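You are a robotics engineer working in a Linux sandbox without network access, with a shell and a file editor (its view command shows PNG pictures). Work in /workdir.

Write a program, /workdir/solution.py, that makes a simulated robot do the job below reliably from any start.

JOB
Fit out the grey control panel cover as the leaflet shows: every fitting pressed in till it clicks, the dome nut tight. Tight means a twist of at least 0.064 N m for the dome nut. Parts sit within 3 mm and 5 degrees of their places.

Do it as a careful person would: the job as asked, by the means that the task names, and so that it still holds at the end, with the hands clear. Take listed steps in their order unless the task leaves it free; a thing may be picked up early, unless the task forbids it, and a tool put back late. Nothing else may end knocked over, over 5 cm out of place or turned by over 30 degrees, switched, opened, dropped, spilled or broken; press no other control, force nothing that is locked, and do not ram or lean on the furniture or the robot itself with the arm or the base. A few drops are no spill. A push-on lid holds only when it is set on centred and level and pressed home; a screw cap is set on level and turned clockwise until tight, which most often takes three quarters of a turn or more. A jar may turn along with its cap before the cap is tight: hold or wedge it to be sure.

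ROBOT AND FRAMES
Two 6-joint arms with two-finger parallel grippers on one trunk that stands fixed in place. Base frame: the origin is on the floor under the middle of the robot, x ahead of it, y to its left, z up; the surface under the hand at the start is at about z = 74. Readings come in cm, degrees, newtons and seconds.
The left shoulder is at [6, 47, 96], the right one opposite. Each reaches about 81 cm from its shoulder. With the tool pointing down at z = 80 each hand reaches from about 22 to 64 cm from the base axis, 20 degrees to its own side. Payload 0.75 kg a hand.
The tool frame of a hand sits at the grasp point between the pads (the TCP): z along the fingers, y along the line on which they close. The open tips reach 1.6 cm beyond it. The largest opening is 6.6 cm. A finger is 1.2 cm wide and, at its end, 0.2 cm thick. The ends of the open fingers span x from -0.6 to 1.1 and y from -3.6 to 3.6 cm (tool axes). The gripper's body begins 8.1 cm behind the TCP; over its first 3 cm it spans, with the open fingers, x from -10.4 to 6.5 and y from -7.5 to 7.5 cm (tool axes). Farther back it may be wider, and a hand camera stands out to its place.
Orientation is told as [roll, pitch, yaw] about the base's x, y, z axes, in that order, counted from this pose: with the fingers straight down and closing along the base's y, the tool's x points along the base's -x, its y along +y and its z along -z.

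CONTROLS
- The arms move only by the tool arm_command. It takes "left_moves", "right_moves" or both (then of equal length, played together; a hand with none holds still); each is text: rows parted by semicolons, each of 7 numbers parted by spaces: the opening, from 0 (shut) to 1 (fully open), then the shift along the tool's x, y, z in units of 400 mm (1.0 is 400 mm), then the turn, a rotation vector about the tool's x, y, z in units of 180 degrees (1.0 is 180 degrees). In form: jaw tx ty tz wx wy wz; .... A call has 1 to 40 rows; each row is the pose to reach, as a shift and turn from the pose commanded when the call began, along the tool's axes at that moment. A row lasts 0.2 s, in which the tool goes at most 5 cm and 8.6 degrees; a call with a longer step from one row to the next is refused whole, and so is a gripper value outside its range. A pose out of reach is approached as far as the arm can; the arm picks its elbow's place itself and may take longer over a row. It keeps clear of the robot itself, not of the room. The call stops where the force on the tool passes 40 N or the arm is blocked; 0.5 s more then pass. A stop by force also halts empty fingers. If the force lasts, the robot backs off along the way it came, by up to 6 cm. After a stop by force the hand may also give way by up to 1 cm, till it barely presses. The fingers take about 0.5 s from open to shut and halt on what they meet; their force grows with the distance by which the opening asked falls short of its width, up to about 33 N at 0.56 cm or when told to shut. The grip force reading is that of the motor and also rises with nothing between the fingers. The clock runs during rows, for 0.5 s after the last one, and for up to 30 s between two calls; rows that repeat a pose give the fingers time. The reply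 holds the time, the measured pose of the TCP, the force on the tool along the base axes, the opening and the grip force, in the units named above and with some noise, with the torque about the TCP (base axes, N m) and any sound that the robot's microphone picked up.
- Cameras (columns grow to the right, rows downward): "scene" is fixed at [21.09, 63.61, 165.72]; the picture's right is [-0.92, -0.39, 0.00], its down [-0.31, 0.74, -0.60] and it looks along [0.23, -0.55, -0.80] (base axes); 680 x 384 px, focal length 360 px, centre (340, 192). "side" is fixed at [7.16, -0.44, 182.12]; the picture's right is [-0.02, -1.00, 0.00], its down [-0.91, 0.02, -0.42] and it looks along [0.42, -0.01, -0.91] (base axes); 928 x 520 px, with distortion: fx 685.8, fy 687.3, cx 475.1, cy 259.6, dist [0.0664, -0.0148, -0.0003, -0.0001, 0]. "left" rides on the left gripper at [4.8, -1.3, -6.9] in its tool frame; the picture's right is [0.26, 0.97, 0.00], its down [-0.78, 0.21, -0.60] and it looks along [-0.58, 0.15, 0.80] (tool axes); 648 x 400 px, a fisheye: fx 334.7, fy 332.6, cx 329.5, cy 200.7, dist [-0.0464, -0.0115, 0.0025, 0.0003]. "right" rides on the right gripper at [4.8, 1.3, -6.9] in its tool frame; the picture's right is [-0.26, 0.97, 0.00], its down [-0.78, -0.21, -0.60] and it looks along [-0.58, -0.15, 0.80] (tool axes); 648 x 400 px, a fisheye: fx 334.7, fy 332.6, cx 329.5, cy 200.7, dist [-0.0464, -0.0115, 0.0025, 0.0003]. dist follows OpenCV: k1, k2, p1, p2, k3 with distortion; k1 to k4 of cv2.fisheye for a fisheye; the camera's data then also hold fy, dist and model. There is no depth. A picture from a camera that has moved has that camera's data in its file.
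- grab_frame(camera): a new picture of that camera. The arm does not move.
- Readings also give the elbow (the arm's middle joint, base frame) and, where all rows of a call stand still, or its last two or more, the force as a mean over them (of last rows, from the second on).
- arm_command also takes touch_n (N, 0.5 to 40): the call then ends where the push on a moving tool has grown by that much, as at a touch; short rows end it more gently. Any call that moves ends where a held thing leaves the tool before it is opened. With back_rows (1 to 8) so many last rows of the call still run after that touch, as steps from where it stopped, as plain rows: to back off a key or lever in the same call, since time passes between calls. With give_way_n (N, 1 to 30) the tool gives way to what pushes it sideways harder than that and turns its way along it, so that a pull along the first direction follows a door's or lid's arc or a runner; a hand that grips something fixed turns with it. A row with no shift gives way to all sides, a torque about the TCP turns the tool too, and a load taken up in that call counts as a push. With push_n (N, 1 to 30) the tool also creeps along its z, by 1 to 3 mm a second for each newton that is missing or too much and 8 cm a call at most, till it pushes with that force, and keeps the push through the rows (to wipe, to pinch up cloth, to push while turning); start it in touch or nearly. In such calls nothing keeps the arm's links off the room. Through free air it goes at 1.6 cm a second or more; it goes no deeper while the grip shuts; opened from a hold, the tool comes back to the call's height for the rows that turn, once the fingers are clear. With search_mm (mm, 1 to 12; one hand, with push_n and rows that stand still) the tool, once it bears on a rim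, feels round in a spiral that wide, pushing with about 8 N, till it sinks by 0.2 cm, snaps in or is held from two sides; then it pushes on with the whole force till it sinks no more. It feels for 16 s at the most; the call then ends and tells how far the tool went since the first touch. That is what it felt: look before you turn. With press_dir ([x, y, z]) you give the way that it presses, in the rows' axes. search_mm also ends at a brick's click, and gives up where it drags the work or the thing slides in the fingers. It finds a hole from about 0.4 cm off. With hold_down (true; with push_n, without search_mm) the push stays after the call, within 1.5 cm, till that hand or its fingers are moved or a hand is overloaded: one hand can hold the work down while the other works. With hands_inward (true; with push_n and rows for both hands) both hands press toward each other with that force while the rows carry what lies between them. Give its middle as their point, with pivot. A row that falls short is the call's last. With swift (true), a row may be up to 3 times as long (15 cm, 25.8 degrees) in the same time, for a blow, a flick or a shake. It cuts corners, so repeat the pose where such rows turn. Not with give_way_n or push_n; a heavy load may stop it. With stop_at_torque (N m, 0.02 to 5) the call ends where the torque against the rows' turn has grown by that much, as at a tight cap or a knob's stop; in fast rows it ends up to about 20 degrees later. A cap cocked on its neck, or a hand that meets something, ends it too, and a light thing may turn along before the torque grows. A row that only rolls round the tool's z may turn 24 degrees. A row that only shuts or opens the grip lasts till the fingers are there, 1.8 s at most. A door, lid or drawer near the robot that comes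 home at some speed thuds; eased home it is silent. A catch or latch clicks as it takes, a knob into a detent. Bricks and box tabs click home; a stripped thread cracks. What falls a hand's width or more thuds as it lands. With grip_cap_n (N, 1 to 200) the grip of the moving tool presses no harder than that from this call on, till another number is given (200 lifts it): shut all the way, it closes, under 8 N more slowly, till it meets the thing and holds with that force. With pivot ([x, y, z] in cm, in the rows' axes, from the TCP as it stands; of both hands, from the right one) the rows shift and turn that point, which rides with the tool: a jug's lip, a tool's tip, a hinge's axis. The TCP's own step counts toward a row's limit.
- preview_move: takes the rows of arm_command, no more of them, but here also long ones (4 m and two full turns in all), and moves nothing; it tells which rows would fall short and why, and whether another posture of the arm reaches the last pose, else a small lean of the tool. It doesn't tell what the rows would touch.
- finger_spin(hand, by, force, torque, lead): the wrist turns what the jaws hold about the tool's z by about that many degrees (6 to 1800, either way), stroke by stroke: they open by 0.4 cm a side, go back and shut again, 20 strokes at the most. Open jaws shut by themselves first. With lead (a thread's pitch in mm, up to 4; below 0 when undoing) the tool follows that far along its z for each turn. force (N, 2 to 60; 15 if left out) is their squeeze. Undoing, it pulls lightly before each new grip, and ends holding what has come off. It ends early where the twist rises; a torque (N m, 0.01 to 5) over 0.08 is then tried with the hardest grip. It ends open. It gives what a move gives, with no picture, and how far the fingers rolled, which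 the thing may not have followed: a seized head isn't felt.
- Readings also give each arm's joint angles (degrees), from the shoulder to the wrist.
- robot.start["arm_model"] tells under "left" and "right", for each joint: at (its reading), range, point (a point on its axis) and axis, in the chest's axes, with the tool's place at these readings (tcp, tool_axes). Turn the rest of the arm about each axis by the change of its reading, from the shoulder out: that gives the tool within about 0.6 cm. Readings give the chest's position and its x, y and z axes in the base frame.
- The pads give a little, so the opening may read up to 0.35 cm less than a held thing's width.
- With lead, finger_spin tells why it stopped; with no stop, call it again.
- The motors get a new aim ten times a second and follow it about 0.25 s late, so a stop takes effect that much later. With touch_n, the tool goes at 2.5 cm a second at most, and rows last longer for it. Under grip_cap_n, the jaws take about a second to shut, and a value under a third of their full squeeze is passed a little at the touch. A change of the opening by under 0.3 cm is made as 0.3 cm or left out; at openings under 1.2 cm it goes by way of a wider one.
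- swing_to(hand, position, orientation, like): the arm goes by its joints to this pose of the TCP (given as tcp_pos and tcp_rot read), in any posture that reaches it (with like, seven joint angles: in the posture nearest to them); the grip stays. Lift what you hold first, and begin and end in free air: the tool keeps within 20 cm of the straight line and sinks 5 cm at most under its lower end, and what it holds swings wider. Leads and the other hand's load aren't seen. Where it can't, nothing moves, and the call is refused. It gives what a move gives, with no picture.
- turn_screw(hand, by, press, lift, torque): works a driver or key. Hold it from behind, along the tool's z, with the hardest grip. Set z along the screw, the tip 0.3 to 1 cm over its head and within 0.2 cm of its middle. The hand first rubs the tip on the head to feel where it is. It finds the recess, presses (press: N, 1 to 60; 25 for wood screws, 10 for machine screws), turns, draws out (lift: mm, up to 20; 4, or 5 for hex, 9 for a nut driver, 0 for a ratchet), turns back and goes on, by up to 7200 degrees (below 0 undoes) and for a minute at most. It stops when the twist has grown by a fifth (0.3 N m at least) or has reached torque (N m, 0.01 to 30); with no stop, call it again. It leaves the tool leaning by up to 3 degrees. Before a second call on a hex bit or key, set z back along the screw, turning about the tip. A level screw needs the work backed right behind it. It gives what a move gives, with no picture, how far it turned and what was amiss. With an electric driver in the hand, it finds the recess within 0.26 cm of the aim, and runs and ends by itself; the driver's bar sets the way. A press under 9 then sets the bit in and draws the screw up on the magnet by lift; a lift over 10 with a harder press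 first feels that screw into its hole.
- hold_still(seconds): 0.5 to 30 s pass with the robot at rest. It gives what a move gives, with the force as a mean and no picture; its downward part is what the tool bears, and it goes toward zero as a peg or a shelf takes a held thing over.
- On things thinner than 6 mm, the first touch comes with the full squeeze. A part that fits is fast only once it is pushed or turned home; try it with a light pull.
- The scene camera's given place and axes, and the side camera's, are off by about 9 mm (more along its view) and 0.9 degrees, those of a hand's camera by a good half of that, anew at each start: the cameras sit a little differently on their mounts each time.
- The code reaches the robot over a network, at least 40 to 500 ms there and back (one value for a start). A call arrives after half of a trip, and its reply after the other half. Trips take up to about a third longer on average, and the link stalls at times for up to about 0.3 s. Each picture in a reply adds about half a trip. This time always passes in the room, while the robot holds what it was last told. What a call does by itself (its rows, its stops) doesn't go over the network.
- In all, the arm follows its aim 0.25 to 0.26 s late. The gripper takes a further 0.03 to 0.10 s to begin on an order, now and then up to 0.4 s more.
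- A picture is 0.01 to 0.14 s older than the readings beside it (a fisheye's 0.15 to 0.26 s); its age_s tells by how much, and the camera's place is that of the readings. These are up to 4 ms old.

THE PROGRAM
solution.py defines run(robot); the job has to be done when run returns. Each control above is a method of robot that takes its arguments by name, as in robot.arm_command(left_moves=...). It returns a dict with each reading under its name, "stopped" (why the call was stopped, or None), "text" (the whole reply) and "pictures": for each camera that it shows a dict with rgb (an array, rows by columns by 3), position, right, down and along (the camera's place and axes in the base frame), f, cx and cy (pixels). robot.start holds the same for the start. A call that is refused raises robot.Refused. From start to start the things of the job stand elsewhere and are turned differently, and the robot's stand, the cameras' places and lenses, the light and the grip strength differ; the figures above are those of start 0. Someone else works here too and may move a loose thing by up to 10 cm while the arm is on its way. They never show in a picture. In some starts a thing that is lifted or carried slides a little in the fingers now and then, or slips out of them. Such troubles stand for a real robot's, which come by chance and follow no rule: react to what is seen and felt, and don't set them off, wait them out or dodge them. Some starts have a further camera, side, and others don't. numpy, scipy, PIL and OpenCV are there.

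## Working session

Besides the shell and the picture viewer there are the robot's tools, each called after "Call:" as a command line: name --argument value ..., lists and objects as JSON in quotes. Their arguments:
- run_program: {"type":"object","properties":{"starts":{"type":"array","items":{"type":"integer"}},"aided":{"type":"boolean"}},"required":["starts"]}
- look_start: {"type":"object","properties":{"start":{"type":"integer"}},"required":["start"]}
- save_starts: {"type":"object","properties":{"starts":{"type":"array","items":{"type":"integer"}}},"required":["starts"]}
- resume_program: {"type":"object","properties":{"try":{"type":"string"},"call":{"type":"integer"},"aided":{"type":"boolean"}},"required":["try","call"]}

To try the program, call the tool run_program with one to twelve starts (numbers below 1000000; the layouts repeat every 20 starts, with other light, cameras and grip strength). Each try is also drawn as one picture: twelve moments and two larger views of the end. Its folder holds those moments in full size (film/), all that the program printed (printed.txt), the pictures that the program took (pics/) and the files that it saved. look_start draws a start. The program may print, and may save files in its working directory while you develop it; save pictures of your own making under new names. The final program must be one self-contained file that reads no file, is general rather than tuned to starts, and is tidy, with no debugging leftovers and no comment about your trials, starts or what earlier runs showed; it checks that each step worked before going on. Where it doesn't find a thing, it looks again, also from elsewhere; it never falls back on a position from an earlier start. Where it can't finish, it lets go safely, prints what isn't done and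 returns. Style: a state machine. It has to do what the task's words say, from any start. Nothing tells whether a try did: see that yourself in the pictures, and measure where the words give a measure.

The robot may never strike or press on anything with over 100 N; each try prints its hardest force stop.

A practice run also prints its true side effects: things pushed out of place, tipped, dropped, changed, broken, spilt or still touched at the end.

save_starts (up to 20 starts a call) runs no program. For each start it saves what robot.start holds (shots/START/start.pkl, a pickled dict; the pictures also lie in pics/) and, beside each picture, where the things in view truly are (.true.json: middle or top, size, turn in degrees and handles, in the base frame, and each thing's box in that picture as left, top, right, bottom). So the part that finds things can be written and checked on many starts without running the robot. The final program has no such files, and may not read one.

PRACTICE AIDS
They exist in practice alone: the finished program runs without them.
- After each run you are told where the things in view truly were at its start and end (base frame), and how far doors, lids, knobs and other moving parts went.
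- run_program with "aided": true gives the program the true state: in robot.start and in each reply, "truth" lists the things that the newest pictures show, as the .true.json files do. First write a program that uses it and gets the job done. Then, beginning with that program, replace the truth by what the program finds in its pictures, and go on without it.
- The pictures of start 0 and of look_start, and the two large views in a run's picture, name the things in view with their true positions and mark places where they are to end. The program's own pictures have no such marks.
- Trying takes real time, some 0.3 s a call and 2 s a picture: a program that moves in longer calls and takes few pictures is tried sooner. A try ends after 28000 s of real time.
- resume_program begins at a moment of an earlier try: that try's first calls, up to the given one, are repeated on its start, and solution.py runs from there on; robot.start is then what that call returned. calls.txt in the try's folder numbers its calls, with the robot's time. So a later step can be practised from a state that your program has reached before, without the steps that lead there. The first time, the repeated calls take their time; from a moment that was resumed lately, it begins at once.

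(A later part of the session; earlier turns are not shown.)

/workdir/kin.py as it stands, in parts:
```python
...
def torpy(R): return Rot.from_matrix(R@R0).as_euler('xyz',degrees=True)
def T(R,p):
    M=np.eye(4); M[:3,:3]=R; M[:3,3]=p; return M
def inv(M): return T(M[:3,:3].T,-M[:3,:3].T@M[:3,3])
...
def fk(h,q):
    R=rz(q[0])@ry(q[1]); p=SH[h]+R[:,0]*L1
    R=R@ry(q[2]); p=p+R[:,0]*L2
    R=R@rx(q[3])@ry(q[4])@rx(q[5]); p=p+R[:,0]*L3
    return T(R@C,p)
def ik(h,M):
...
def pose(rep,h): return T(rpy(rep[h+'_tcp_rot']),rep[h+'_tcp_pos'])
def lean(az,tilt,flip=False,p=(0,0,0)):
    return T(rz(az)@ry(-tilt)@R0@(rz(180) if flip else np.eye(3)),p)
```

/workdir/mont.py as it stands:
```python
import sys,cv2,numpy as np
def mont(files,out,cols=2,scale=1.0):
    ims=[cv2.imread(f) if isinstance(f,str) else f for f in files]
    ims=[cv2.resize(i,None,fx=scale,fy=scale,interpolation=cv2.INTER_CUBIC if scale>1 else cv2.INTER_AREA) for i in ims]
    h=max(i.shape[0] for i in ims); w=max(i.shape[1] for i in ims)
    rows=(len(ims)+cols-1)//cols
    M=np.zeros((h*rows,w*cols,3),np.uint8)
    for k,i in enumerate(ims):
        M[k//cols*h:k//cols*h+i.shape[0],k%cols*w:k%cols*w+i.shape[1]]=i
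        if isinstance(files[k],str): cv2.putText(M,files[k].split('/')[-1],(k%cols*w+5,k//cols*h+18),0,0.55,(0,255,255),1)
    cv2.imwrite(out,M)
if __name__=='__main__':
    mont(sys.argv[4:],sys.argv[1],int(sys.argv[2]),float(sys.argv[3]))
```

```bash
cd /workdir; cat > dev.py <<'EOF'
import sys; sys.path.insert(0,'/workdir')
import numpy as np, pickle, time
from kin import *
np.set_printoptions(precision=2,suppress=True,linewidth=200)
class Dev:
    def __init__(s,robot):
        s.r=robot; s.rep=robot.start; s.log=[('start',robot.start)]
        s.cmd={h:pose(robot.start,h) for h in ('left','right')}
        s.jaw={h:min(1.0,robot.start[h+'_gripper_width']/6.59) for h in ('left','right')}
    def rows(s,h,Ms,jaw=None):
        if jaw is not None: s.jaw[h]=jaw
        out=[]
        for M in Ms:
            D=inv(s.cmd[h])@M
            out.append(' '.join('%.6f'%v for v in (s.jaw[h],*(D[:3,3]/40),*(Rot.from_matrix(D[:3,:3]).as_rotvec(degrees=True)/180))))
        return ';'.join(out)
    def send(s,plans,jaw=None,tag='',**kw):
        n=max(len(v) for v in plans.values())
        plans={h:list(v)+[v[-1]]*(n-len(v)) for h,v in plans.items()}
        t=time.time()
        rep=s.r.arm_command(**{h+'_moves':s.rows(h,v,jaw) for h,v in plans.items()},**kw)
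        for h,v in plans.items(): s.cmd[h]=v[-1]
        s.rep=rep; s.log.append(('move',dict(s.cmd),rep,tag))
        for h in plans:
            print(tag,h,'t=%.1f'%rep['time_s'],'qerr',ik(h,s.cmd[h])-ik(h,pose(rep,h)),'p',pose(rep,h)[:3,3],'dp',pose(rep,h)[:3,3]-s.cmd[h][:3,3],'F',rep[h+'_ft_force'],'w',rep[h+'_gripper_width'],rep[h+'_grasp_force'],rep['stopped'],'rt %.1f'%(time.time()-t))
        s.extra(rep)
        return rep
    def extra(s,rep):
        for l in rep['text'].split('\n'):
            if not l.startswith(('left_','right_','time_s','chest','left joints','right joints')): print('   >>',l[:400])
    def jpath(s,h,M,step=3.5,ang=7):
        q0,q1=ik(h,s.cmd[h]),ik(h,M)
        n=1
        while True:
            Ms=[fk(h,q0+(q1-q0)*k/n) for k in range(n+1)]
            if all(np.linalg.norm(a[:3,3]-b[:3,3])<step and Rot.from_matrix(a[:3,:3].T@b[:3,:3]).magnitude()<np.radians(ang) for a,b in zip(Ms,Ms[1:])): return Ms[1:]
            n+=1
    def go(s,hold=1,tag='',jaw=None,kw={},**goals):
        plans={h:s.jpath(h,M)+[s.jpath(h,M)[-1]]*hold for h,M in goals.items()}
        n=max(len(v) for v in plans.values())
        for i in range(0,n,40):
            rep=s.send({h:(v[i:i+40] or [v[-1]]) for h,v in plans.items()},jaw,tag,**kw)
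        return rep
    def grab(s,c,tag=''):
        t=time.time(); rep=s.r.grab_frame(camera=c); s.log.append(('grab',c,rep,s.rep,tag)); print('grab',c,tag,'rt %.1f'%(time.time()-t)); return rep['pictures'][c]
    def save(s): pickle.dump(s.log,open('log.pkl','wb'))
EOF
cat > solution.py <<'EOF'
import sys; sys.path.insert(0,'/workdir')
from dev import *
def run(robot):
    print('wall',time.time())
    d=Dev(robot)
    try:
        A={'left':lean(-20,20,False,(52,25,88)),'right':lean(20,20,False,(52,-25,88))}
        d.go(**A,tag='first')
        try:
            r=robot.preview_move(left_moves='1 0 0 0.1 0 0 0;1 -0.9 0 0.1 0 0 0'); print(r)
        except Exception as e: print('preview',e)
        q={h:ik(h,A[h]) for h in A}
        seq=[2,4,4.1,4.2,4.3,4.4,4.6,4.8,4.8,4.5,4.2,3.9,3.6,3.3,3.0,2.7,2.4,2.1,1.8,1.7,1.6,1.5,1.4,0,0,2,0,2]
        sg=np.array([1,-1,1,1,-1,1])
        for a in seq:
            d.send({h:[fk(h,q[h]+a*sg)]*2 for h in A},tag='step %.1f'%a)
        r=robot.hold_still(seconds=3); print([ (ik(h,d.cmd[h])-ik(h,pose(r,h))) for h in A])
        sg=np.array([1,1,1,1,1,1.])*[.5,.5,.5,1,1,1]
        for a in [0,-3,0,3,0]:
            d.go(**{h:fk(h,q[h]+a*sg) for h in A},tag='big %.1f'%a)
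        for amp in ([.3,1.2,1.2,2,1,1.5],[.2,.9,.9,1.6,.7,1.2]):
            d.go(**{h:fk(h,q[h]-3*sg) for h in A},tag='off')
            d.send({h:[fk(h,q[h])]+[fk(h,q[h]+np.array(amp)*(-1)**k*(1-k/12)) for k in range(13)] for h in A},tag='dither')
        M=lean(-20,20,False,(52,25,90))
        r=robot.swing_to(hand='left',position=list(M[:3,3]),orientation=list(torpy(M[:3,:3]))); d.cmd['left']=M; print(r['text'])
        d.send({'left':[M]},tag='after swing')
    finally:
        d.save(); print('wall',time.time())
EOF
```

```text
(no output)
```

Call:
run_program --starts '[0,1,2]' --aided true

```text
start 0: the program crashed; ended at 53 s after 38 calls; force stops 0; side effects: none; picture: runs/004_start0/film.png
truly, at the start (base frame, cm): stop collar middle [51.7, -39.4, 76.2], turned -89.0 degrees; display bezel middle [58.4, 46.4, 76.2], turned -90.0 degrees; vent grille middle [58.4, 35.9, 76.2], turned -90.0 degrees; vent grille middle [59.4, -27.0, 76.2], turned -89.0 degrees; lamp lens middle [52.3, -25.6, 76.4], turned -89.0 degrees; lamp lens middle [51.3, 34.5, 76.4], turned -90.0 degrees; lamp lens middle [51.4, 40.0, 76.4], turned -90.0 degrees; push key middle [46.0, 35.5, 76.2], turned -90.0 degrees; push key middle [47.1, -26.8, 76.2], turned -89.0 degrees; rubber grommet middle [51.4, 47.0, 76.2], turned -90.0 degrees; rubber grommet middle [52.5, -31.6, 76.2], turned -89.0 degrees; cable gland middle [45.7, 42.0, 76.5], turned -90.0 degrees; push rivet middle [41.0, 35.0, 76.0], turned -90.0 degrees; push rivet middle [40.9, 40.0, 76.0], turned -90.0 degrees; push rivet middle [42.0, -26.4, 76.0], turned -89.0 degrees; push rivet middle [42.2, -31.4, 76.0], turned -89.0 degrees
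truly, at the end (base frame, cm): stop collar middle [51.7, -39.4, 76.2], turned -89.0 degrees; display bezel middle [58.4, 46.4, 76.2], turned -90.0 degrees; vent grille middle [58.4, 35.9, 76.2], turned -90.0 degrees; vent grille middle [59.4, -27.0, 76.2], turned -89.0 degrees; lamp lens middle [52.3, -25.6, 76.4], turned -89.0 degrees; lamp lens middle [51.3, 34.5, 76.4], turned -90.0 degrees; lamp lens middle [51.4, 40.0, 76.4], turned -90.0 degrees; push key middle [46.0, 35.5, 76.2], turned -90.0 degrees; push key middle [47.1, -26.8, 76.2], turned -89.0 degrees; rubber grommet middle [51.4, 47.0, 76.2], turned -90.0 degrees; rubber grommet middle [52.5, -31.6, 76.2], turned -89.0 degrees; cable gland middle [45.7, 42.0, 76.5], turned -90.0 degrees; push rivet middle [41.0, 35.0, 76.0], turned -90.0 degrees; push rivet middle [40.9, 40.0, 76.0], turned -90.0 degrees; push rivet middle [42.0, -26.4, 76.0], turned -89.0 degrees; push rivet middle [42.2, -31.4, 76.0], turned -89.0 degrees
-0.29  0.12  0.02] F [-10.7, -5.2, -0.3] w 6.59 0.1 None rt 3.3
big -3.0 left t=46.5 qerr [-0.36 -0.74 -0.72  1.13 -0.52 -1.25] p [52.29 22.63 89.45] dp [-0.52  0.37 -1.2 ] F [-2.2, 1.9, -4.9] w 6.59 0.0 None rt 3.2
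big -3.0 right t=46.5 qerr [-0.54 -1.31 -0.11  0.27 -0.67 -0.64] p [ 54.09 -25.71  89.35] dp [-0.54  0.22 -1.37] F [0.1, -0.5, -5.0] w 6.59 0.0 None rt 3.2
big 0.0 left t=48.0 qerr [-0.08  0.27  0.19  1.21  0.27 -0.34] p [52.11 24.71 88.37] dp [ 0.11 -0.29  0.37] F [0.1, 0.4, 3.5] w 6.59 0.0 None rt 2.8
big 0.0 right t=48.0 qerr [-0.    0.19  0.53  0.13 -0.12  0.12] p [ 52.27 -24.9   88.46] dp [0.27 0.1  0.46] F [-0.2, 0.1, 2.9] w 6.59 0.0 None rt 2.8
big 3.0 left t=49.5 qerr [ 0.16  0.38  0.05  0.88 -0.09 -0.03] p [50.89 27.46 85.93] dp [-0.1  -0.34  0.32] F [-4.6, 3.1, 1.0] w 6.59 0.0 None rt 3.2
big 3.0 right t=49.5 qerr [-0.09  0.35  0.53  0.62 -0.06 -0.39] p [ 49.55 -24.09  86.12] dp [0.36 0.1  0.58] F [1.0, 0.4, 2.1] w 6.59 0.1 None rt 3.2
big 0.0 left t=51.0 qerr [-0.15 -1.01 -0.75  0.89 -0.16 -0.55] p [51.38 25.22 86.65] dp [-0.62  0.22 -1.35] F [2.3, 0.1, -6.3] w 6.59 0.0 None rt 3.9
big 0.0 right t=51.0 qerr [-0.02 -1.12 -0.42 -0.03 -0.38 -0.34] p [ 51.51 -25.22  86.73] dp [-0.49 -0.22 -1.27] F [0.8, 0.4, -5.2] w 6.59 0.0 None rt 3.9
off left t=52.5 qerr [-0.17 -0.95 -1.07  0.79  0.14 -0.56] p [52.24 22.55 89.14] dp [-0.57  0.29 -1.51] F [3.2, -0.3, -6.1] w 6.59 0.0 None rt 2.4
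off right t=52.5 qerr [-0.06 -1.24 -0.28 -0.34 -0.32  0.07] p [ 54.23 -25.98  89.35] dp [-0.4  -0.05 -1.37] F [3.1, 2.9, -5.8] w 6.59 0.1 None rt 2.4
wall 1798164742.6195924
Traceback (most recent call last):
  File "solution.py", line 23, in run
    d.send({h:[fk(h,q[h])]+[fk(h,q[h]+np.array(amp)*(-1)**k*(1-k/12)) for k in range(13)] for h in A},tag='dither')
    ~~~~~~^^^^^^^^^^^^^^^^^^^^^^^^^^^^^^^^^^^^^^^^^^^^^^^^^^^^^^^^^^^^^^^^^^^^^^^^^^^^^^^^^^^^^^^^^^^^^^^^^^^^^^^^^
  File "/workdir/dev.py", line 21, in send
    rep=s.r.arm_command(**{h+'_moves':s.rows(h,v,jaw) for h,v in plans.items()},**kw)
Refused: row 3 steps farther than a row can; nothing moved

start 1: the program crashed; ended at 46 s after 38 calls; force stops 0; side effects: none; picture: runs/004_start1/film.png
truly, at the start (base frame, cm): stop collar middle [47.5, -37.2, 76.2], turned -98.0 degrees; display bezel middle [50.0, 46.8, 76.2], turned -79.0 degrees; vent grille middle [52.0, 36.5, 76.2], turned -79.0 degrees; vent grille middle [57.2, -26.3, 76.2], turned -98.0 degrees; lamp lens middle [50.5, -23.8, 76.4], turned -98.0 degrees; lamp lens middle [45.5, 33.6, 76.4], turned -79.0 degrees; lamp lens middle [44.4, 39.0, 76.4], turned -79.0 degrees; push key middle [40.1, 33.6, 76.2], turned -79.0 degrees; push key middle [45.1, -24.0, 76.2], turned -98.0 degrees; rubber grommet middle [43.0, 45.9, 76.2], turned -79.0 degrees; rubber grommet middle [49.6, -29.7, 76.2], turned -98.0 degrees; cable gland middle [38.4, 39.9, 76.5], turned -79.0 degrees; push rivet middle [35.3, 32.1, 76.0], turned -79.0 degrees; push rivet middle [34.1, 36.9, 76.0], turned -79.0 degrees; push rivet middle [40.2, -22.8, 76.0], turned -98.0 degrees; push rivet middle [39.5, -27.7, 76.0], turned -98.0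 degrees
truly, at the end (base frame, cm): stop collar middle [47.5, -37.2, 76.2], turned -98.0 degrees; display bezel middle [50.0, 46.8, 76.2], turned -79.0 degrees; vent grille middle [52.0, 36.5, 76.2], turned -79.0 degrees; vent grille middle [57.2, -26.3, 76.2], turned -98.0 degrees; lamp lens middle [50.5, -23.8, 76.4], turned -98.0 degrees; lamp lens middle [45.5, 33.6, 76.4], turned -79.0 degrees; lamp lens middle [44.4, 39.0, 76.4], turned -79.0 degrees; push key middle [40.1, 33.6, 76.2], turned -79.0 degrees; push key middle [45.1, -24.0, 76.2], turned -98.0 degrees; rubber grommet middle [43.0, 45.9, 76.2], turned -79.0 degrees; rubber grommet middle [49.6, -29.7, 76.2], turned -98.0 degrees; cable gland middle [38.4, 39.9, 76.5], turned -79.0 degrees; push rivet middle [35.3, 32.1, 76.0], turned -79.0 degrees; push rivet middle [34.1, 36.9, 76.0], turned -79.0 degrees; push rivet middle [40.2, -22.8, 76.0], turned -98.0 degrees; push rivet middle [39.5, -27.7, 76.0], turned -98.0 degrees
8.  ] dp [-0.22 -0.13  0.  ] F [-11.4, -5.4, 0.1] w 6.6 0.0 None rt 2.1
big -3.0 left t=40.7 qerr [-0.15 -1.07 -0.43  1.2  -0.42 -0.74] p [52.33 22.37 89.34] dp [-0.48  0.11 -1.31] F [2.4, -1.9, -5.5] w 6.6 0.1 None rt 3.6
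big -3.0 right t=40.7 qerr [-0.22 -0.99 -0.07  0.28 -0.91 -0.24] p [ 54.2  -26.    89.64] dp [-0.43 -0.07 -1.08] F [2.7, 2.6, -4.8] w 6.6 0.1 None rt 3.6
big 0.0 left t=42.0 qerr [ 0.05  0.41 -0.11  1.14  0.63 -0.25] p [52.03 24.63 88.36] dp [ 0.03 -0.37  0.36] F [1.0, -1.1, 2.2] w 6.6 0.1 None rt 3.1
big 0.0 right t=42.0 qerr [ 0.01  0.24  0.82  0.78 -0.13 -0.33] p [ 52.5  -24.97  88.69] dp [0.5  0.03 0.69] F [1.0, 1.2, 3.4] w 6.6 0.1 None rt 3.1
big 3.0 left t=43.3 qerr [-0.03  0.72 -0.07  1.2   0.11 -0.43] p [50.97 27.51 86.17] dp [-0.02 -0.29  0.56] F [-0.3, -0.3, 2.1] w 6.6 0.0 None rt 3.3
big 3.0 right t=43.3 qerr [ 0.2   0.25  0.76  0.03 -0.13  0.49] p [ 49.68 -24.13  86.15] dp [0.49 0.06 0.61] F [1.6, 0.5, 2.6] w 6.6 0.0 None rt 3.3
big 0.0 left t=44.6 qerr [ 0.2  -0.8  -0.68  0.79  0.25 -0.26] p [51.45 24.87 86.92] dp [-0.55 -0.13 -1.08] F [4.7, -3.1, -3.2] w 6.6 0.0 None rt 2.8
big 0.0 right t=44.6 qerr [-0.14 -1.25 -0.06  0.06 -0.92 -0.12] p [ 51.49 -25.15  86.76] dp [-0.51 -0.15 -1.24] F [-0.2, 0.3, -5.3] w 6.6 0.1 None rt 2.8
off left t=45.9 qerr [-0.09 -1.02 -1.    0.9   0.05 -0.73] p [52.19 22.46 89.1 ] dp [-0.62  0.2  -1.55] F [3.1, -2.5, -5.4] w 6.6 0.0 None rt 3.9
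off right t=45.9 qerr [-0.17 -0.96 -0.52  0.25 -0.7  -0.38] p [ 54.05 -26.1   89.42] dp [-0.58 -0.17 -1.3 ] F [2.0, 2.1, -5.3] w 6.6 0.1 None rt 3.9
wall 1798164733.4623983
Traceback (most recent call last):
  File "solution.py", line 23, in run
    d.send({h:[fk(h,q[h])]+[fk(h,q[h]+np.array(amp)*(-1)**k*(1-k/12)) for k in range(13)] for h in A},tag='dither')
    ~~~~~~^^^^^^^^^^^^^^^^^^^^^^^^^^^^^^^^^^^^^^^^^^^^^^^^^^^^^^^^^^^^^^^^^^^^^^^^^^^^^^^^^^^^^^^^^^^^^^^^^^^^^^^^^
  File "/workdir/dev.py", line 21, in send
    rep=s.r.arm_command(**{h+'_moves':s.rows(h,v,jaw) for h,v in plans.items()},**kw)
Refused: row 3 steps farther than a row can; nothing moved

start 2: the program crashed; ended at 47 s after 38 calls; force stops 0; side effects: none; picture: runs/004_start2/film.png
truly, at the start (base frame, cm): stop collar middle [54.1, -33.5, 76.2], turned -91.0 degrees; display bezel middle [55.1, 43.2, 76.2], turned -88.0 degrees; vent grille middle [55.5, 32.7, 76.2], turned -88.0 degrees; vent grille middle [62.2, -21.4, 76.2], turned -91.0 degrees; lamp lens middle [55.3, -19.8, 76.4], turned -91.0 degrees; lamp lens middle [48.5, 31.0, 76.4], turned -88.0 degrees; lamp lens middle [48.3, 36.5, 76.4], turned -88.0 degrees; push key middle [43.2, 31.8, 76.2], turned -88.0 degrees; push key middle [49.9, -20.8, 76.2], turned -91.0 degrees; rubber grommet middle [48.0, 43.5, 76.2], turned -88.0 degrees; rubber grommet middle [55.2, -25.8, 76.2], turned -91.0 degrees; cable gland middle [42.5, 38.3, 76.5], turned -88.0 degrees; push rivet middle [38.2, 31.1, 76.0], turned -88.0 degrees; push rivet middle [37.8, 36.1, 76.0], turned -88.0 degrees; push rivet middle [45.0, -20.2, 76.0], turned -91.0 degrees; push rivet middle [44.9, -25.2, 76.0], turned -91.0 degrees
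truly, at the end (base frame, cm): stop collar middle [54.1, -33.5, 76.2], turned -91.0 degrees; display bezel middle [55.1, 43.2, 76.2], turned -88.0 degrees; vent grille middle [55.5, 32.7, 76.2], turned -88.0 degrees; vent grille middle [62.2, -21.4, 76.2], turned -91.0 degrees; lamp lens middle [55.3, -19.8, 76.4], turned -91.0 degrees; lamp lens middle [48.5, 31.0, 76.4], turned -88.0 degrees; lamp lens middle [48.3, 36.5, 76.4], turned -88.0 degrees; push key middle [43.2, 31.8, 76.2], turned -88.0 degrees; push key middle [49.9, -20.8, 76.2], turned -91.0 degrees; rubber grommet middle [48.0, 43.5, 76.2], turned -88.0 degrees; rubber grommet middle [55.2, -25.8, 76.2], turned -91.0 degrees; cable gland middle [42.5, 38.3, 76.5], turned -88.0 degrees; push rivet middle [38.2, 31.1, 76.0], turned -88.0 degrees; push rivet middle [37.8, 36.1, 76.0], turned -88.0 degrees; push rivet middle [45.0, -20.2, 76.0], turned -91.0 degrees; push rivet middle [44.9, -25.2, 76.0], turned -91.0 degrees
26 -0.12 -0.19] F [-9.7, -6.0, 0.5] w 6.59 0.0 None rt 2.4
big -3.0 left t=40.9 qerr [-0.16 -0.72 -0.67  0.91 -0.18 -0.75] p [52.35 22.45 89.55] dp [-0.46  0.19 -1.1 ] F [0.1, 0.1, -6.4] w 6.59 0.0 None rt 4.2
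big -3.0 right t=40.9 qerr [-0.15 -0.93 -0.66  0.03 -0.37 -0.29] p [ 54.06 -26.06  89.4 ] dp [-0.57 -0.13 -1.32] F [0.9, 0.7, -5.4] w 6.59 0.0 None rt 4.2
big 0.0 left t=42.2 qerr [-0.03  0.63  0.03  1.2   0.27 -0.38] p [52.05 24.69 88.6 ] dp [ 0.05 -0.31  0.6 ] F [1.4, -0.1, 2.3] w 6.59 0.1 None rt 3.5
big 0.0 right t=42.2 qerr [ 0.38  0.52 -0.01 -0.15  0.1   0.58] p [ 52.22 -25.23  88.47] dp [ 0.22 -0.23  0.47] F [2.5, 1.1, 1.7] w 6.59 0.1 None rt 3.5
big 3.0 left t=43.6 qerr [ 0.01  0.71  0.02  1.18  0.44 -0.45] p [51.1  27.41 86.24] dp [ 0.11 -0.39  0.63] F [0.6, -0.2, 3.5] w 6.59 0.2 None rt 2.8
big 3.0 right t=43.6 qerr [ 0.13  0.66 -0.24 -0.09  0.19  0.3 ] p [ 49.26 -24.25  85.99] dp [ 0.07 -0.06  0.45] F [0.1, 0.1, 2.4] w 6.59 0.1 None rt 2.8
big 0.0 left t=44.9 qerr [-0.08 -0.8  -0.32  0.8  -0.41 -0.72] p [51.55 25.1  87.05] dp [-0.45  0.1  -0.95] F [-1.6, 0.8, -5.9] w 6.59 0.1 None rt 3.0
big 0.0 right t=44.9 qerr [-0.18 -0.83 -0.58 -0.25 -0.28 -0.23] p [ 51.41 -25.05  86.9 ] dp [-0.59 -0.05 -1.1 ] F [0.3, 0.0, -4.8] w 6.59 0.0 None rt 3.0
off left t=46.2 qerr [-0.43 -1.   -0.64  1.24 -0.11 -1.14] p [52.44 22.6  89.32] dp [-0.37  0.34 -1.33] F [1.4, -0.9, -6.0] w 6.59 0.1 None rt 3.0
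off right t=46.2 qerr [-0.18 -1.22 -0.27 -0.12 -0.47 -0.2 ] p [ 54.17 -25.94  89.36] dp [-0.46 -0.01 -1.36] F [0.6, 1.0, -5.7] w 6.59 0.0 None rt 3.0
wall 1798164718.8093348
Traceback (most recent call last):
  File "solution.py", line 23, in run
    d.send({h:[fk(h,q[h])]+[fk(h,q[h]+np.array(amp)*(-1)**k*(1-k/12)) for k in range(13)] for h in A},tag='dither')
    ~~~~~~^^^^^^^^^^^^^^^^^^^^^^^^^^^^^^^^^^^^^^^^^^^^^^^^^^^^^^^^^^^^^^^^^^^^^^^^^^^^^^^^^^^^^^^^^^^^^^^^^^^^^^^^^
  File "/workdir/dev.py", line 21, in send
    rep=s.r.arm_command(**{h+'_moves':s.rows(h,v,jaw) for h,v in plans.items()},**kw)
Refused: row 3 steps farther than a row can; nothing moved
```

```bash
cd /workdir; head -1 runs/004_start*/printed.txt; sed -n 2,6p runs/004_start0/printed.txt | cut -c1-600; python3 -c "
from dev import *
for st in (0,2):
  L=pickle.load(open(f'runs/004_start{st}/log.pkl','rb'))
  sg=np.array([1,-1,1,1,-1,1])
  q0={h:ik(h,L[1][1][h]) for h in ('left','right')}
  for e in L[1:]:
    if e[0]=='move' and e[3].startswith('step'):
        rep=e[2]; s=''
        for h in ('left','right'):
            q=ik(h,pose(rep,h)); J=jac(h,q); J[:3]*=0.01*180/np.pi
            tau=J.T@np.r_[rep[h+'_ft_force'],rep[h+'_wrist_torque']]
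            s+=' '.join('%5.2f'%v for v in (q-q0[h])*sg)+' | '
            if h=='left': s+='tau '+' '.join('%5.2f'%v for v in tau*sg)+' || '
        print(e[3],s)
"

```

```text
==> runs/004_start0/printed.txt <==
wall 1798164635.3429184

==> runs/004_start1/printed.txt <==
wall 1798164632.6955233

==> runs/004_start2/printed.txt <==
wall 1798164618.7705212
first left t=3.4 qerr [-0.2  -1.4   0.47  1.04 -0.18 -0.36] p [51.97 24.94 87.  ] dp [-0.03 -0.06 -1.  ] F [13.9, -6.5, -3.7] w 6.59 0.1 None rt 6.5
first right t=3.4 qerr [ 0.15  0.34  0.36 -0.12 -0.49  0.07] p [ 52.13 -25.06  88.45] dp [ 0.13 -0.06  0.45] F [1.7, 0.6, 5.3] w 6.59 0.2 None rt 6.5
{'stopped': None, 'text': 'left hand would fall short: row 2 (row 2: the arm is stretched; short by 21.4 cm and 0.0 degrees; no clear posture reaches the last pose from here)', 'left hand would fall short': 'row 2 (row 2: the arm is stretched; short by 21.4 cm and 0.0 degrees; no clear posture reaches the last pose from here)', 'truth': [{'name': 'stop collar', 'centre': [51.7, -39.4, 76.2], 'size': [4.4, 4.4, 1.7], 'yaw': -89.0, 'tilt': 0, 'foot_top_z': [75.4, 77.1]}, {'name': 'display bezel', 'centre': [58.4, 46.4, 76.2], 'size': [9.0, 5.6, 2.0], 'yaw': -90.0, 'tilt': 0, 'foot_top_z': [75.2,
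step 2.0 left t=5.1 qerr [-0.12 -1.23  0.19  1.14  0.12 -0.31] p [52.63 26.96 87.9 ] dp [-0.09 -0.13 -0.98] F [14.0, -6.7, -3.5] w 6.59 0.2 None rt 2.1
step 2.0 right t=5.1 qerr [ 0.19 -1.08  0.3   0.   -0.42  0.39] p [ 50.75 -23.3   88.  ] dp [-0.02 -0.2  -0.84] F [12.9, 6.2, -2.9] w 6.59 0.2 None rt 2.1
step 2.0  2.12  0.77  1.81  0.86  2.12  2.31 | tau -0.25 -0.76 -3.75 -0.08  2.41 -0.07 ||  1.81  0.92  1.70  2.00  1.58  1.61 | 
step 4.0  4.23  2.91  3.88  2.40  3.75  4.95 | tau  0.15 -0.45 -3.69 -0.01  2.19 -0.12 ||  3.98  3.03  3.80  3.85  3.62  4.04 | 
step 4.1  4.24  3.04  4.04  2.79  4.08  4.80 | tau  0.42 -0.98 -2.96  0.07  1.89 -0.07 ||  3.96  3.06  3.84  3.96  3.65  4.03 | 
step 4.2  4.23  3.07  4.06  2.79  4.08  4.80 | tau -0.06 -0.69 -3.04 -0.03  1.89 -0.06 ||  4.10  3.14  3.84  3.81  3.57  4.37 | 
step 4.3  4.19  3.29  4.30  3.31  4.39  4.60 | tau -0.33 -0.18 -3.97 -0.09  2.31 -0.09 ||  4.24  3.25  4.04  3.95  4.22  4.43 | 
step 4.4  4.32  3.28  4.33  3.17  4.45  4.92 | tau -0.02 -1.12 -2.66  0.12  1.76  0.03 ||  4.36  3.26  4.05  3.97  4.24  4.61 | 
step 4.6  4.57  3.61  4.77  3.27  4.99  5.21 | tau -0.52 -0.74 -3.84 -0.12  2.37 -0.07 ||  4.54  3.32  4.13  3.95  4.29  4.89 | 
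step 4.8  4.79  3.61  4.79  3.28  4.93  5.41 | tau -0.17 -1.21 -2.58  0.07  1.81  0.02 ||  4.62  3.65  4.24  4.67  4.24  4.85 | 
step 4.8  4.80  3.69  4.90  3.29  5.06  5.40 | tau -0.76 -1.38 -2.33 -0.07  1.74  0.02 ||  4.70  3.68  4.27  4.69  4.24  4.81 | 
step 4.5  4.78  3.69  4.86  3.43  5.00  5.09 | tau  0.18 -0.49 -2.51  0.06  1.48 -0.01 ||  4.69  3.70  4.26  4.53  4.38  4.82 | 
step 4.2  4.46  3.78  4.90  3.11  4.41  4.83 | tau  0.36 -2.16  3.02 -0.05 -1.13 -0.02 ||  4.53  3.71  4.38  3.68  4.28  4.88 | 
step 3.9  4.20  3.72  4.62  2.98  4.17  4.61 | tau  0.12 -1.80  3.15  0.02 -1.30  0.08 ||  4.01  3.67  4.24  3.83  4.15  4.11 | 
step 3.6  4.02  3.70  4.26  2.16  3.73  4.75 | tau -0.08 -1.41  3.36 -0.02 -1.50  0.04 ||  3.92  3.69  3.83  3.17  3.36  4.10 | 
step 3.3  3.67  3.76  3.85  2.00  3.24  4.58 | tau  0.65 -0.64  3.84  0.19 -2.04  0.10 ||  3.45  3.41  3.37  3.25  3.05  3.52 | 
step 3.0  3.20  3.38  3.65  1.94  3.26  3.55 | tau  0.24 -0.82  3.87 -0.01 -2.02  0.02 ||  3.31  3.23  3.29  2.68  2.92  3.48 | 
step 2.7  2.96  3.32  3.56  1.83  3.23  3.33 | tau  0.21 -0.66  3.14  0.00 -1.74  0.04 ||  2.77  2.85  3.01  2.79  2.77  2.64 | 
step 2.4  2.60  2.86  3.15  1.63  2.57  3.18 | tau  0.16 -0.52  3.67  0.03 -1.96  0.07 ||  2.64  2.66  2.83  2.15  2.58  2.74 | 
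step 2.1  2.21  2.50  2.71  1.35  2.26  2.31 | tau  0.22 -1.22  3.90  0.05 -1.99  0.06 ||  2.37  2.29  2.23  1.75  1.66  2.55 | 
step 1.8  2.10  2.37  2.65  0.90  2.26  2.36 | tau -0.14  0.74  1.72  0.03 -1.24  0.08 ||  1.90  2.08  2.19  1.90  1.71  1.72 | 
step 1.7  2.07  2.34  2.60  0.82  2.24  2.30 | tau  0.18  0.34  2.45  0.03 -1.58  0.03 ||  1.95  1.82  1.81  1.78  1.37  1.87 | 
step 1.6  1.92  2.13  2.43  0.61  2.10  2.24 | tau  0.07 -0.94  3.83  0.06 -1.96  0.06 ||  1.67  1.80  1.76  1.84  1.34  1.47 | 
step 1.5  1.87  2.05  2.20  0.58  1.64  2.23 | tau  0.14 -0.97  4.11 -0.11 -2.15 -0.04 ||  1.55  1.64  1.53  1.90  1.15  1.13 | 
step 1.4  1.85  2.02  2.08  0.39  1.56  2.17 | tau -0.19 -0.88  3.99 -0.02 -2.08  0.07 ||  1.55  1.56  1.55  1.13  1.26  1.42 | 
step 0.0  0.29  0.44  0.62 -1.09  0.19  0.89 | tau  0.15 -1.14  4.26  0.16 -2.23  0.11 || -0.00  0.36  0.33 -0.01 -0.23  0.38 | 
step 0.0  0.29  0.41  0.56 -1.10  0.15  0.90 | tau  0.23 -0.95  3.76  0.12 -1.99  0.07 || -0.00  0.36  0.33 -0.03 -0.13  0.40 | 
step 2.0  2.26  0.68  1.42  0.70  1.54  2.86 | tau  0.27  0.02 -3.85  0.05  2.26 -0.05 ||  2.02  0.70  1.15  1.54  1.40  2.14 | 
step 0.0  0.09  0.56  0.73 -0.84 -0.05  0.70 | tau  0.11 -0.69  3.85  0.12 -2.10  0.11 || -0.02  0.26  0.25  0.27 -0.29  0.26 | 
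step 2.0  2.22  1.06  1.91  0.52  1.85  2.58 | tau  0.32 -0.29 -4.23  0.04  2.56 -0.08 ||  2.34  0.68  1.37  1.36  1.43  2.69 | 
step 2.0  1.96  0.92  2.15  0.86  2.01  2.25 | tau -0.21 -0.70 -3.53 -0.08  2.27 -0.06 ||  2.13  1.02  1.74  1.87  1.53  2.19 | 
step 4.0  4.13  3.08  4.33  2.63  4.11  4.46 | tau  0.01 -0.75 -3.61  0.02  2.26 -0.07 ||  4.03  3.08  3.73  3.97  3.28  3.64 | 
step 4.1  4.13  3.24  4.36  2.56  4.09  4.61 | tau  0.20 -0.84 -3.49  0.07  2.34 -0.04 ||  4.08  3.16  3.93  3.96  3.97  4.30 | 
step 4.2  4.18  3.36  4.47  3.26  4.17  4.46 | tau -0.02 -1.12 -2.70 -0.06  1.89 -0.09 ||  4.25  3.42  4.34  3.98  4.25  4.43 | 
step 4.3  4.16  3.46  4.52  3.33  4.62  4.35 | tau -0.26 -1.01 -3.33  0.02  2.12 -0.01 ||  4.26  3.49  4.38  4.36  4.19  4.33 | 
step 4.4  4.35  3.64  4.63  3.23  4.59  4.79 | tau  0.03 -0.74 -2.77  0.08  1.78 -0.00 ||  4.35  3.51  4.35  4.36  4.14  4.32 | 
step 4.6  4.71  3.69  4.70  3.07  4.67  5.62 | tau -0.33 -1.06 -2.10  0.03  1.46  0.04 ||  4.55  3.55  4.41  4.59  4.24  4.50 | 
step 4.8  4.78  3.74  4.69  3.81  4.62  5.37 | tau -0.03 -1.00 -3.22  0.03  2.12 -0.04 ||  4.67  3.57  4.40  4.97  4.52  4.65 | 
step 4.8  4.79  3.78  4.71  3.80  4.60  5.38 | tau -0.32 -1.00 -2.99 -0.10  2.01 -0.08 ||  4.70  3.63  4.50  4.98  4.66  4.57 | 
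step 4.5  4.76  3.79  4.73  3.09  4.60  5.56 | tau -0.78 -1.30 -1.63 -0.08  1.28  0.05 ||  4.68  3.64  4.46  4.84  4.47  4.49 | 
step 4.2  4.62  3.87  4.87  2.83  4.74  5.44 | tau -0.13 -1.36 -0.73  0.04  0.69  0.05 ||  4.48  3.70  4.15  4.40  3.68  4.51 | 
step 3.9  4.18  3.81  4.68  2.64  4.18  5.13 | tau  0.30 -1.50  2.16 -0.02 -0.77 -0.02 ||  4.13  3.74  4.02  4.08  3.51  4.25 | 
step 3.6  3.75  3.88  4.52  2.73  3.86  3.95 | tau  0.65 -1.76  3.41 -0.04 -1.49 -0.07 ||  3.86  3.69  3.82  3.71  3.49  4.27 | 
step 3.3  3.48  3.82  4.34  2.47  3.74  3.83 | tau  0.11 -0.52  2.13 -0.03 -1.17 -0.00 ||  3.54  3.56  3.70  3.54  3.29  3.57 | 
step 3.0  3.41  3.67  3.80  1.63  3.16  3.99 | tau  0.21 -0.34  3.33  0.05 -1.81  0.06 ||  3.27  3.22  3.29  2.95  2.98  3.32 | 
step 2.7  2.94  3.39  3.70  1.72  3.10  3.30 | tau  0.28 -0.30  3.35  0.02 -1.82  0.01 ||  2.86  2.87  2.78  2.93  2.37  2.89 | 
step 2.4  2.65  2.95  3.06  1.00  2.82  3.24 | tau -0.22 -1.04  4.10 -0.06 -2.09  0.06 ||  2.65  2.79  2.76  2.25  2.32  3.04 | 
step 2.1  2.15  2.67  2.77  1.15  2.08  2.50 | tau  0.23 -0.40  3.75 -0.11 -2.08 -0.05 ||  2.16  2.31  2.04  2.43  1.72  1.82 | 
step 1.8  2.00  2.36  2.62  1.06  2.04  2.43 | tau  0.40 -0.81  3.76  0.06 -2.01  0.03 ||  2.14  2.11  2.03  1.75  1.81  1.96 | 
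step 1.7  1.79  2.27  2.42  1.05  1.82  2.16 | tau -0.29 -0.50  3.43 -0.07 -1.87  0.06 ||  1.81  2.10  2.01  1.88  1.81  1.64 | 
step 1.6  1.73  2.11  2.33  1.13  1.78  1.94 | tau  0.16 -0.00  3.02  0.04 -1.84  0.05 ||  1.78  1.91  1.92  1.80  1.49  1.78 | 
step 1.5  1.73  2.06  2.15  0.24  1.49  2.26 | tau -0.01 -0.72  3.71  0.02 -1.98  0.05 ||  1.78  1.88  1.85  1.80  1.45  1.78 | 
step 1.4  1.73  2.04  2.08  0.23  1.45  2.27 | tau -0.00 -0.51  3.51  0.06 -1.92  0.08 ||  1.50  1.78  1.77  1.86  1.46  1.38 | 
step 0.0  0.26  0.89  1.04 -1.08  0.16  0.85 | tau -0.09 -0.28  3.18  0.04 -1.83  0.08 || -0.13  0.04  0.00  0.43 -0.10 -0.26 | 
step 0.0  0.29  0.85  0.98 -1.25  0.14  1.01 | tau  0.02 -0.98  3.80  0.07 -2.06  0.08 || -0.13  0.01 -0.07  0.44 -0.14 -0.26 | 
step 2.0  2.10  1.53  2.61  0.84  2.07  2.59 | tau  0.43 -0.71 -3.62  0.09  2.27 -0.06 ||  1.84  0.45  1.03  1.95  1.16  1.60 | 
step 0.0 -0.04  0.73  1.00 -0.88  0.25  0.61 | tau  0.35 -0.20  3.50  0.17 -1.99  0.10 || -0.24  0.33  0.91  0.61  0.74 -0.28 | 
step 2.0  2.00  0.91  1.92  0.77  2.20  2.54 | tau -0.35 -0.79 -3.78 -0.16  2.44 -0.11 ||  2.02  0.94  2.11  2.03  1.98  1.79 | 
```

```bash
cd /workdir; cat > solution.py <<'EOF'
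import sys; sys.path.insert(0,'/workdir')
from dev import *
import contextlib,io
def run(robot):
    d=Dev(robot)
    with open('dev.txt','w') as f, contextlib.redirect_stdout(f):
      try:
        def both(l,r,tag=''):
            for h,M in (('left',l),('right',r)):
                print(h,ik(h,M))
            d.go(left=l,right=r,tag=tag); d.grab('left',tag); d.grab('right',tag)
        both(lean(0,0,False,(45,41,90)),lean(0,0,False,(46,-33,90)),'board')
        both(lean(0,25,False,(42,38,81)),lean(0,25,False,(43,-30,81)),'board')
        both(lean(0,25,False,(42,46,81.5)),lean(0,25,False,(46,-39,81)),'board')
        both(lean(0,25,False,(51,37,81)),lean(0,25,False,(52,-29,81)),'board')
        both(lean(0,25,False,(57,44,81)),lean(0,25,False,(58,-36,81)),'board')
        both(lean(-70,20,False,(57,44,81)),lean(70,20,False,(58,-36,81)),'board')
        both(lean(-70,20,False,(48,39,81)),lean(70,20,False,(50,-29,81)),'board')
        both(lean(-70,20,False,(42,46,82)),lean(70,20,False,(46,-39,81)),'board')
        both(lean(-90,0,False,(44,36,84)),lean(90,0,False,(45,-28,84)),'board')
        both(lean(-150,0,False,(47,41,84)),lean(150,0,False,(48,-34,84)),'board')
        both(lean(20,30,True,(48,41,84)),lean(-15,30,True,(49,-34,84)),'board')
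        both(lean(20,30,True,(58,41,82)),lean(-15,30,True,(59,-33,82)),'board')
        d.go(left=lean(20,30,True,(58,38,88)),right=lean(-15,30,True,(59,-33,88)))
        both(lean(-15,35,True,(57,14,83)),lean(15,35,True,(52,-14,88)),'cover')
        d.go(right=lean(-15,30,True,(52,-33,88)))
        for M in (lean(-15,40,True,(53,5,81)),lean(-15,35,True,(48,12,82)),lean(-15,35,True,(50,7,88))):
            d.go(left=M); d.grab('left','cover')
        d.go(left=lean(20,30,True,(52,38,88)))
        for M in (lean(15,40,True,(56,-6,82)),lean(15,35,True,(48,-4,82)),lean(15,35,True,(48,-4,90))):
            d.go(right=M); d.grab('right','cover')
        d.go(right=lean(-15,30,True,(52,-33,92)),left=lean(20,30,True,(52,38,92)))
        d.go(right=lean(0,0,False,(42,-25,92)),left=lean(0,0,False,(42,25,92)))
        d.go(left=lean(0,0,False,(30,8,86)),right=lean(90,30,False,(30,-12,84)))
        d.grab('right','fingers'); d.grab('left','fingers')
        d.go(left=lean(-90,0,False,(30,6,86)))
        d.grab('right','fingers'); d.grab('left','fingers')
        d.go(left=lean(-90,0,False,(30,6,86)),jaw=0,hold=4)
        d.grab('right','fingers'); d.grab('left','fingers'); d.grab('side'); d.grab('scene')
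        d.go(right=lean(90,30,False,(30,-25,88)))
        for jaw in (1,.8,.6,.4,.2,0):
            d.go(left=lean(-90,-20,False,(33,22,80)),right=lean(90,-20,False,(33,-22,80)),jaw=jaw,hold=4); d.grab('left','jaw'); d.grab('right','jaw')
      finally:
        d.save()
EOF
python3 - <<'EOF'
from kin import *
np.set_printoptions(precision=1,suppress=True)
for h,M in [('left',lean(-150,0,False,(47,41,84))),('right',lean(150,0,False,(48,-34,84))),('left',lean(20,30,True,(48,41,84))),('right',lean(-15,30,True,(49,-34,84))),('left',lean(-15,40,True,(53,5,81))),('left',lean(-15,35,True,(57,14,83))),('right',lean(15,40,True,(56,-6,82))),('right',lean(90,30,False,(30,-12,84))),('left',lean(0,0,False,(30,8,86))),('left',lean(-90,-20,False,(33,22,80))),('right',lean(90,-20,False,(33,-22,80))),('left',lean(0,25,False,(42,46,81.5)))]:
    print(h,ik(h,M))
EOF
```

```text
left [ -8.3 -56.2  91.7   0.   54.4 141.7]
right [  17.2  -52.3   85.     0.    57.3 -132.8]
left [-16.1 -63.5 110.9  45.6  24.4 104.8]
right [  25.   -59.6  104.3  -42.9   28.2 -104.7]
left [-48.2 -31.1  62.2  42.9  31.1 114.9]
left [-36.9 -37.7  68.5  26.4  28.8 138.2]
right [  45.1  -29.6   57.   -37.2   32.2 -123.3]
right [ 46.2 -62.5 109.3  46.3  28.6 -82.3]
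left [-58.4 -51.2  78.7   0.   62.5 -58.4]
left [-49.7 -49.6  92.7  14.4  63.1  32. ]
right [ 49.7 -49.6  92.7 -14.4  63.1 -32. ]
left [ -2.1 -69.  125.4   5.8   8.7  -7.6]
```

```bash
cd /workdir; sed -i 's/(30,-12,84)/(30,-14,84)/' solution.py
```

```text
(no output)
```

Call:
run_program --starts '[0]'

```text
start 0: the program ran to its end; ended at 114 s after 86 calls; force stops 0; side effects: none; picture: runs/005_start0/film.png
truly, at the start (base frame, cm): stop collar middle [51.7, -39.4, 76.2], turned -89.0 degrees; display bezel middle [58.4, 46.4, 76.2], turned -90.0 degrees; vent grille middle [58.4, 35.9, 76.2], turned -90.0 degrees; vent grille middle [59.4, -27.0, 76.2], turned -89.0 degrees; lamp lens middle [52.3, -25.6, 76.4], turned -89.0 degrees; lamp lens middle [51.3, 34.5, 76.4], turned -90.0 degrees; lamp lens middle [51.4, 40.0, 76.4], turned -90.0 degrees; push key middle [46.0, 35.5, 76.2], turned -90.0 degrees; push key middle [47.1, -26.8, 76.2], turned -89.0 degrees; rubber grommet middle [51.4, 47.0, 76.2], turned -90.0 degrees; rubber grommet middle [52.5, -31.6, 76.2], turned -89.0 degrees; cable gland middle [45.7, 42.0, 76.5], turned -90.0 degrees; push rivet middle [41.0, 35.0, 76.0], turned -90.0 degrees; push rivet middle [40.9, 40.0, 76.0], turned -90.0 degrees; push rivet middle [42.0, -26.4, 76.0], turned -89.0 degrees; push rivet middle [42.2, -31.4, 76.0], turned -89.0 degrees
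truly, at the end (base frame, cm): stop collar middle [51.7, -39.4, 76.2], turned -89.0 degrees; display bezel middle [58.4, 46.4, 76.2], turned -90.0 degrees; vent grille middle [58.4, 35.9, 76.2], turned -90.0 degrees; vent grille middle [59.4, -27.0, 76.2], turned -89.0 degrees; lamp lens middle [52.3, -25.6, 76.4], turned -89.0 degrees; lamp lens middle [51.3, 34.5, 76.4], turned -90.0 degrees; lamp lens middle [51.4, 40.0, 76.4], turned -90.0 degrees; push key middle [46.0, 35.5, 76.2], turned -90.0 degrees; push key middle [47.1, -26.8, 76.2], turned -89.0 degrees; rubber grommet middle [51.4, 47.0, 76.2], turned -90.0 degrees; rubber grommet middle [52.5, -31.6, 76.2], turned -89.0 degrees; cable gland middle [45.7, 42.0, 76.5], turned -90.0 degrees; push rivet middle [41.0, 35.0, 76.0], turned -90.0 degrees; push rivet middle [40.9, 40.0, 76.0], turned -90.0 degrees; push rivet middle [42.0, -26.4, 76.0], turned -89.0 degrees; push rivet middle [42.2, -31.4, 76.0], turned -89.0 degrees
```

```bash
cd /workdir; grep -E ">>" runs/005_start0/dev.txt | head; python3 -c "
from dev import *
import cv2
from mont import mont
L=pickle.load(open('runs/005_start0/log.pkl','rb'))
G=[e for e in L if e[0]=='grab']
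ims=[]
for k,e in enumerate(G):
    im=e[2]['pictures'][e[1]]['rgb'][:,:,::-1].copy(); cv2.putText(im,'%d %s'%(k,e[1]),(5,20),0,0.7,(0,255,255),2); ims.append(im)
print(len(ims))
mont(ims[0:24:2],'v/m1.png',3,1.0); mont(ims[1:24:2],'v/m2.png',3,1.0); mont(ims[24:38],'v/m3.png',3,1.0)
"
```

```text
52
```

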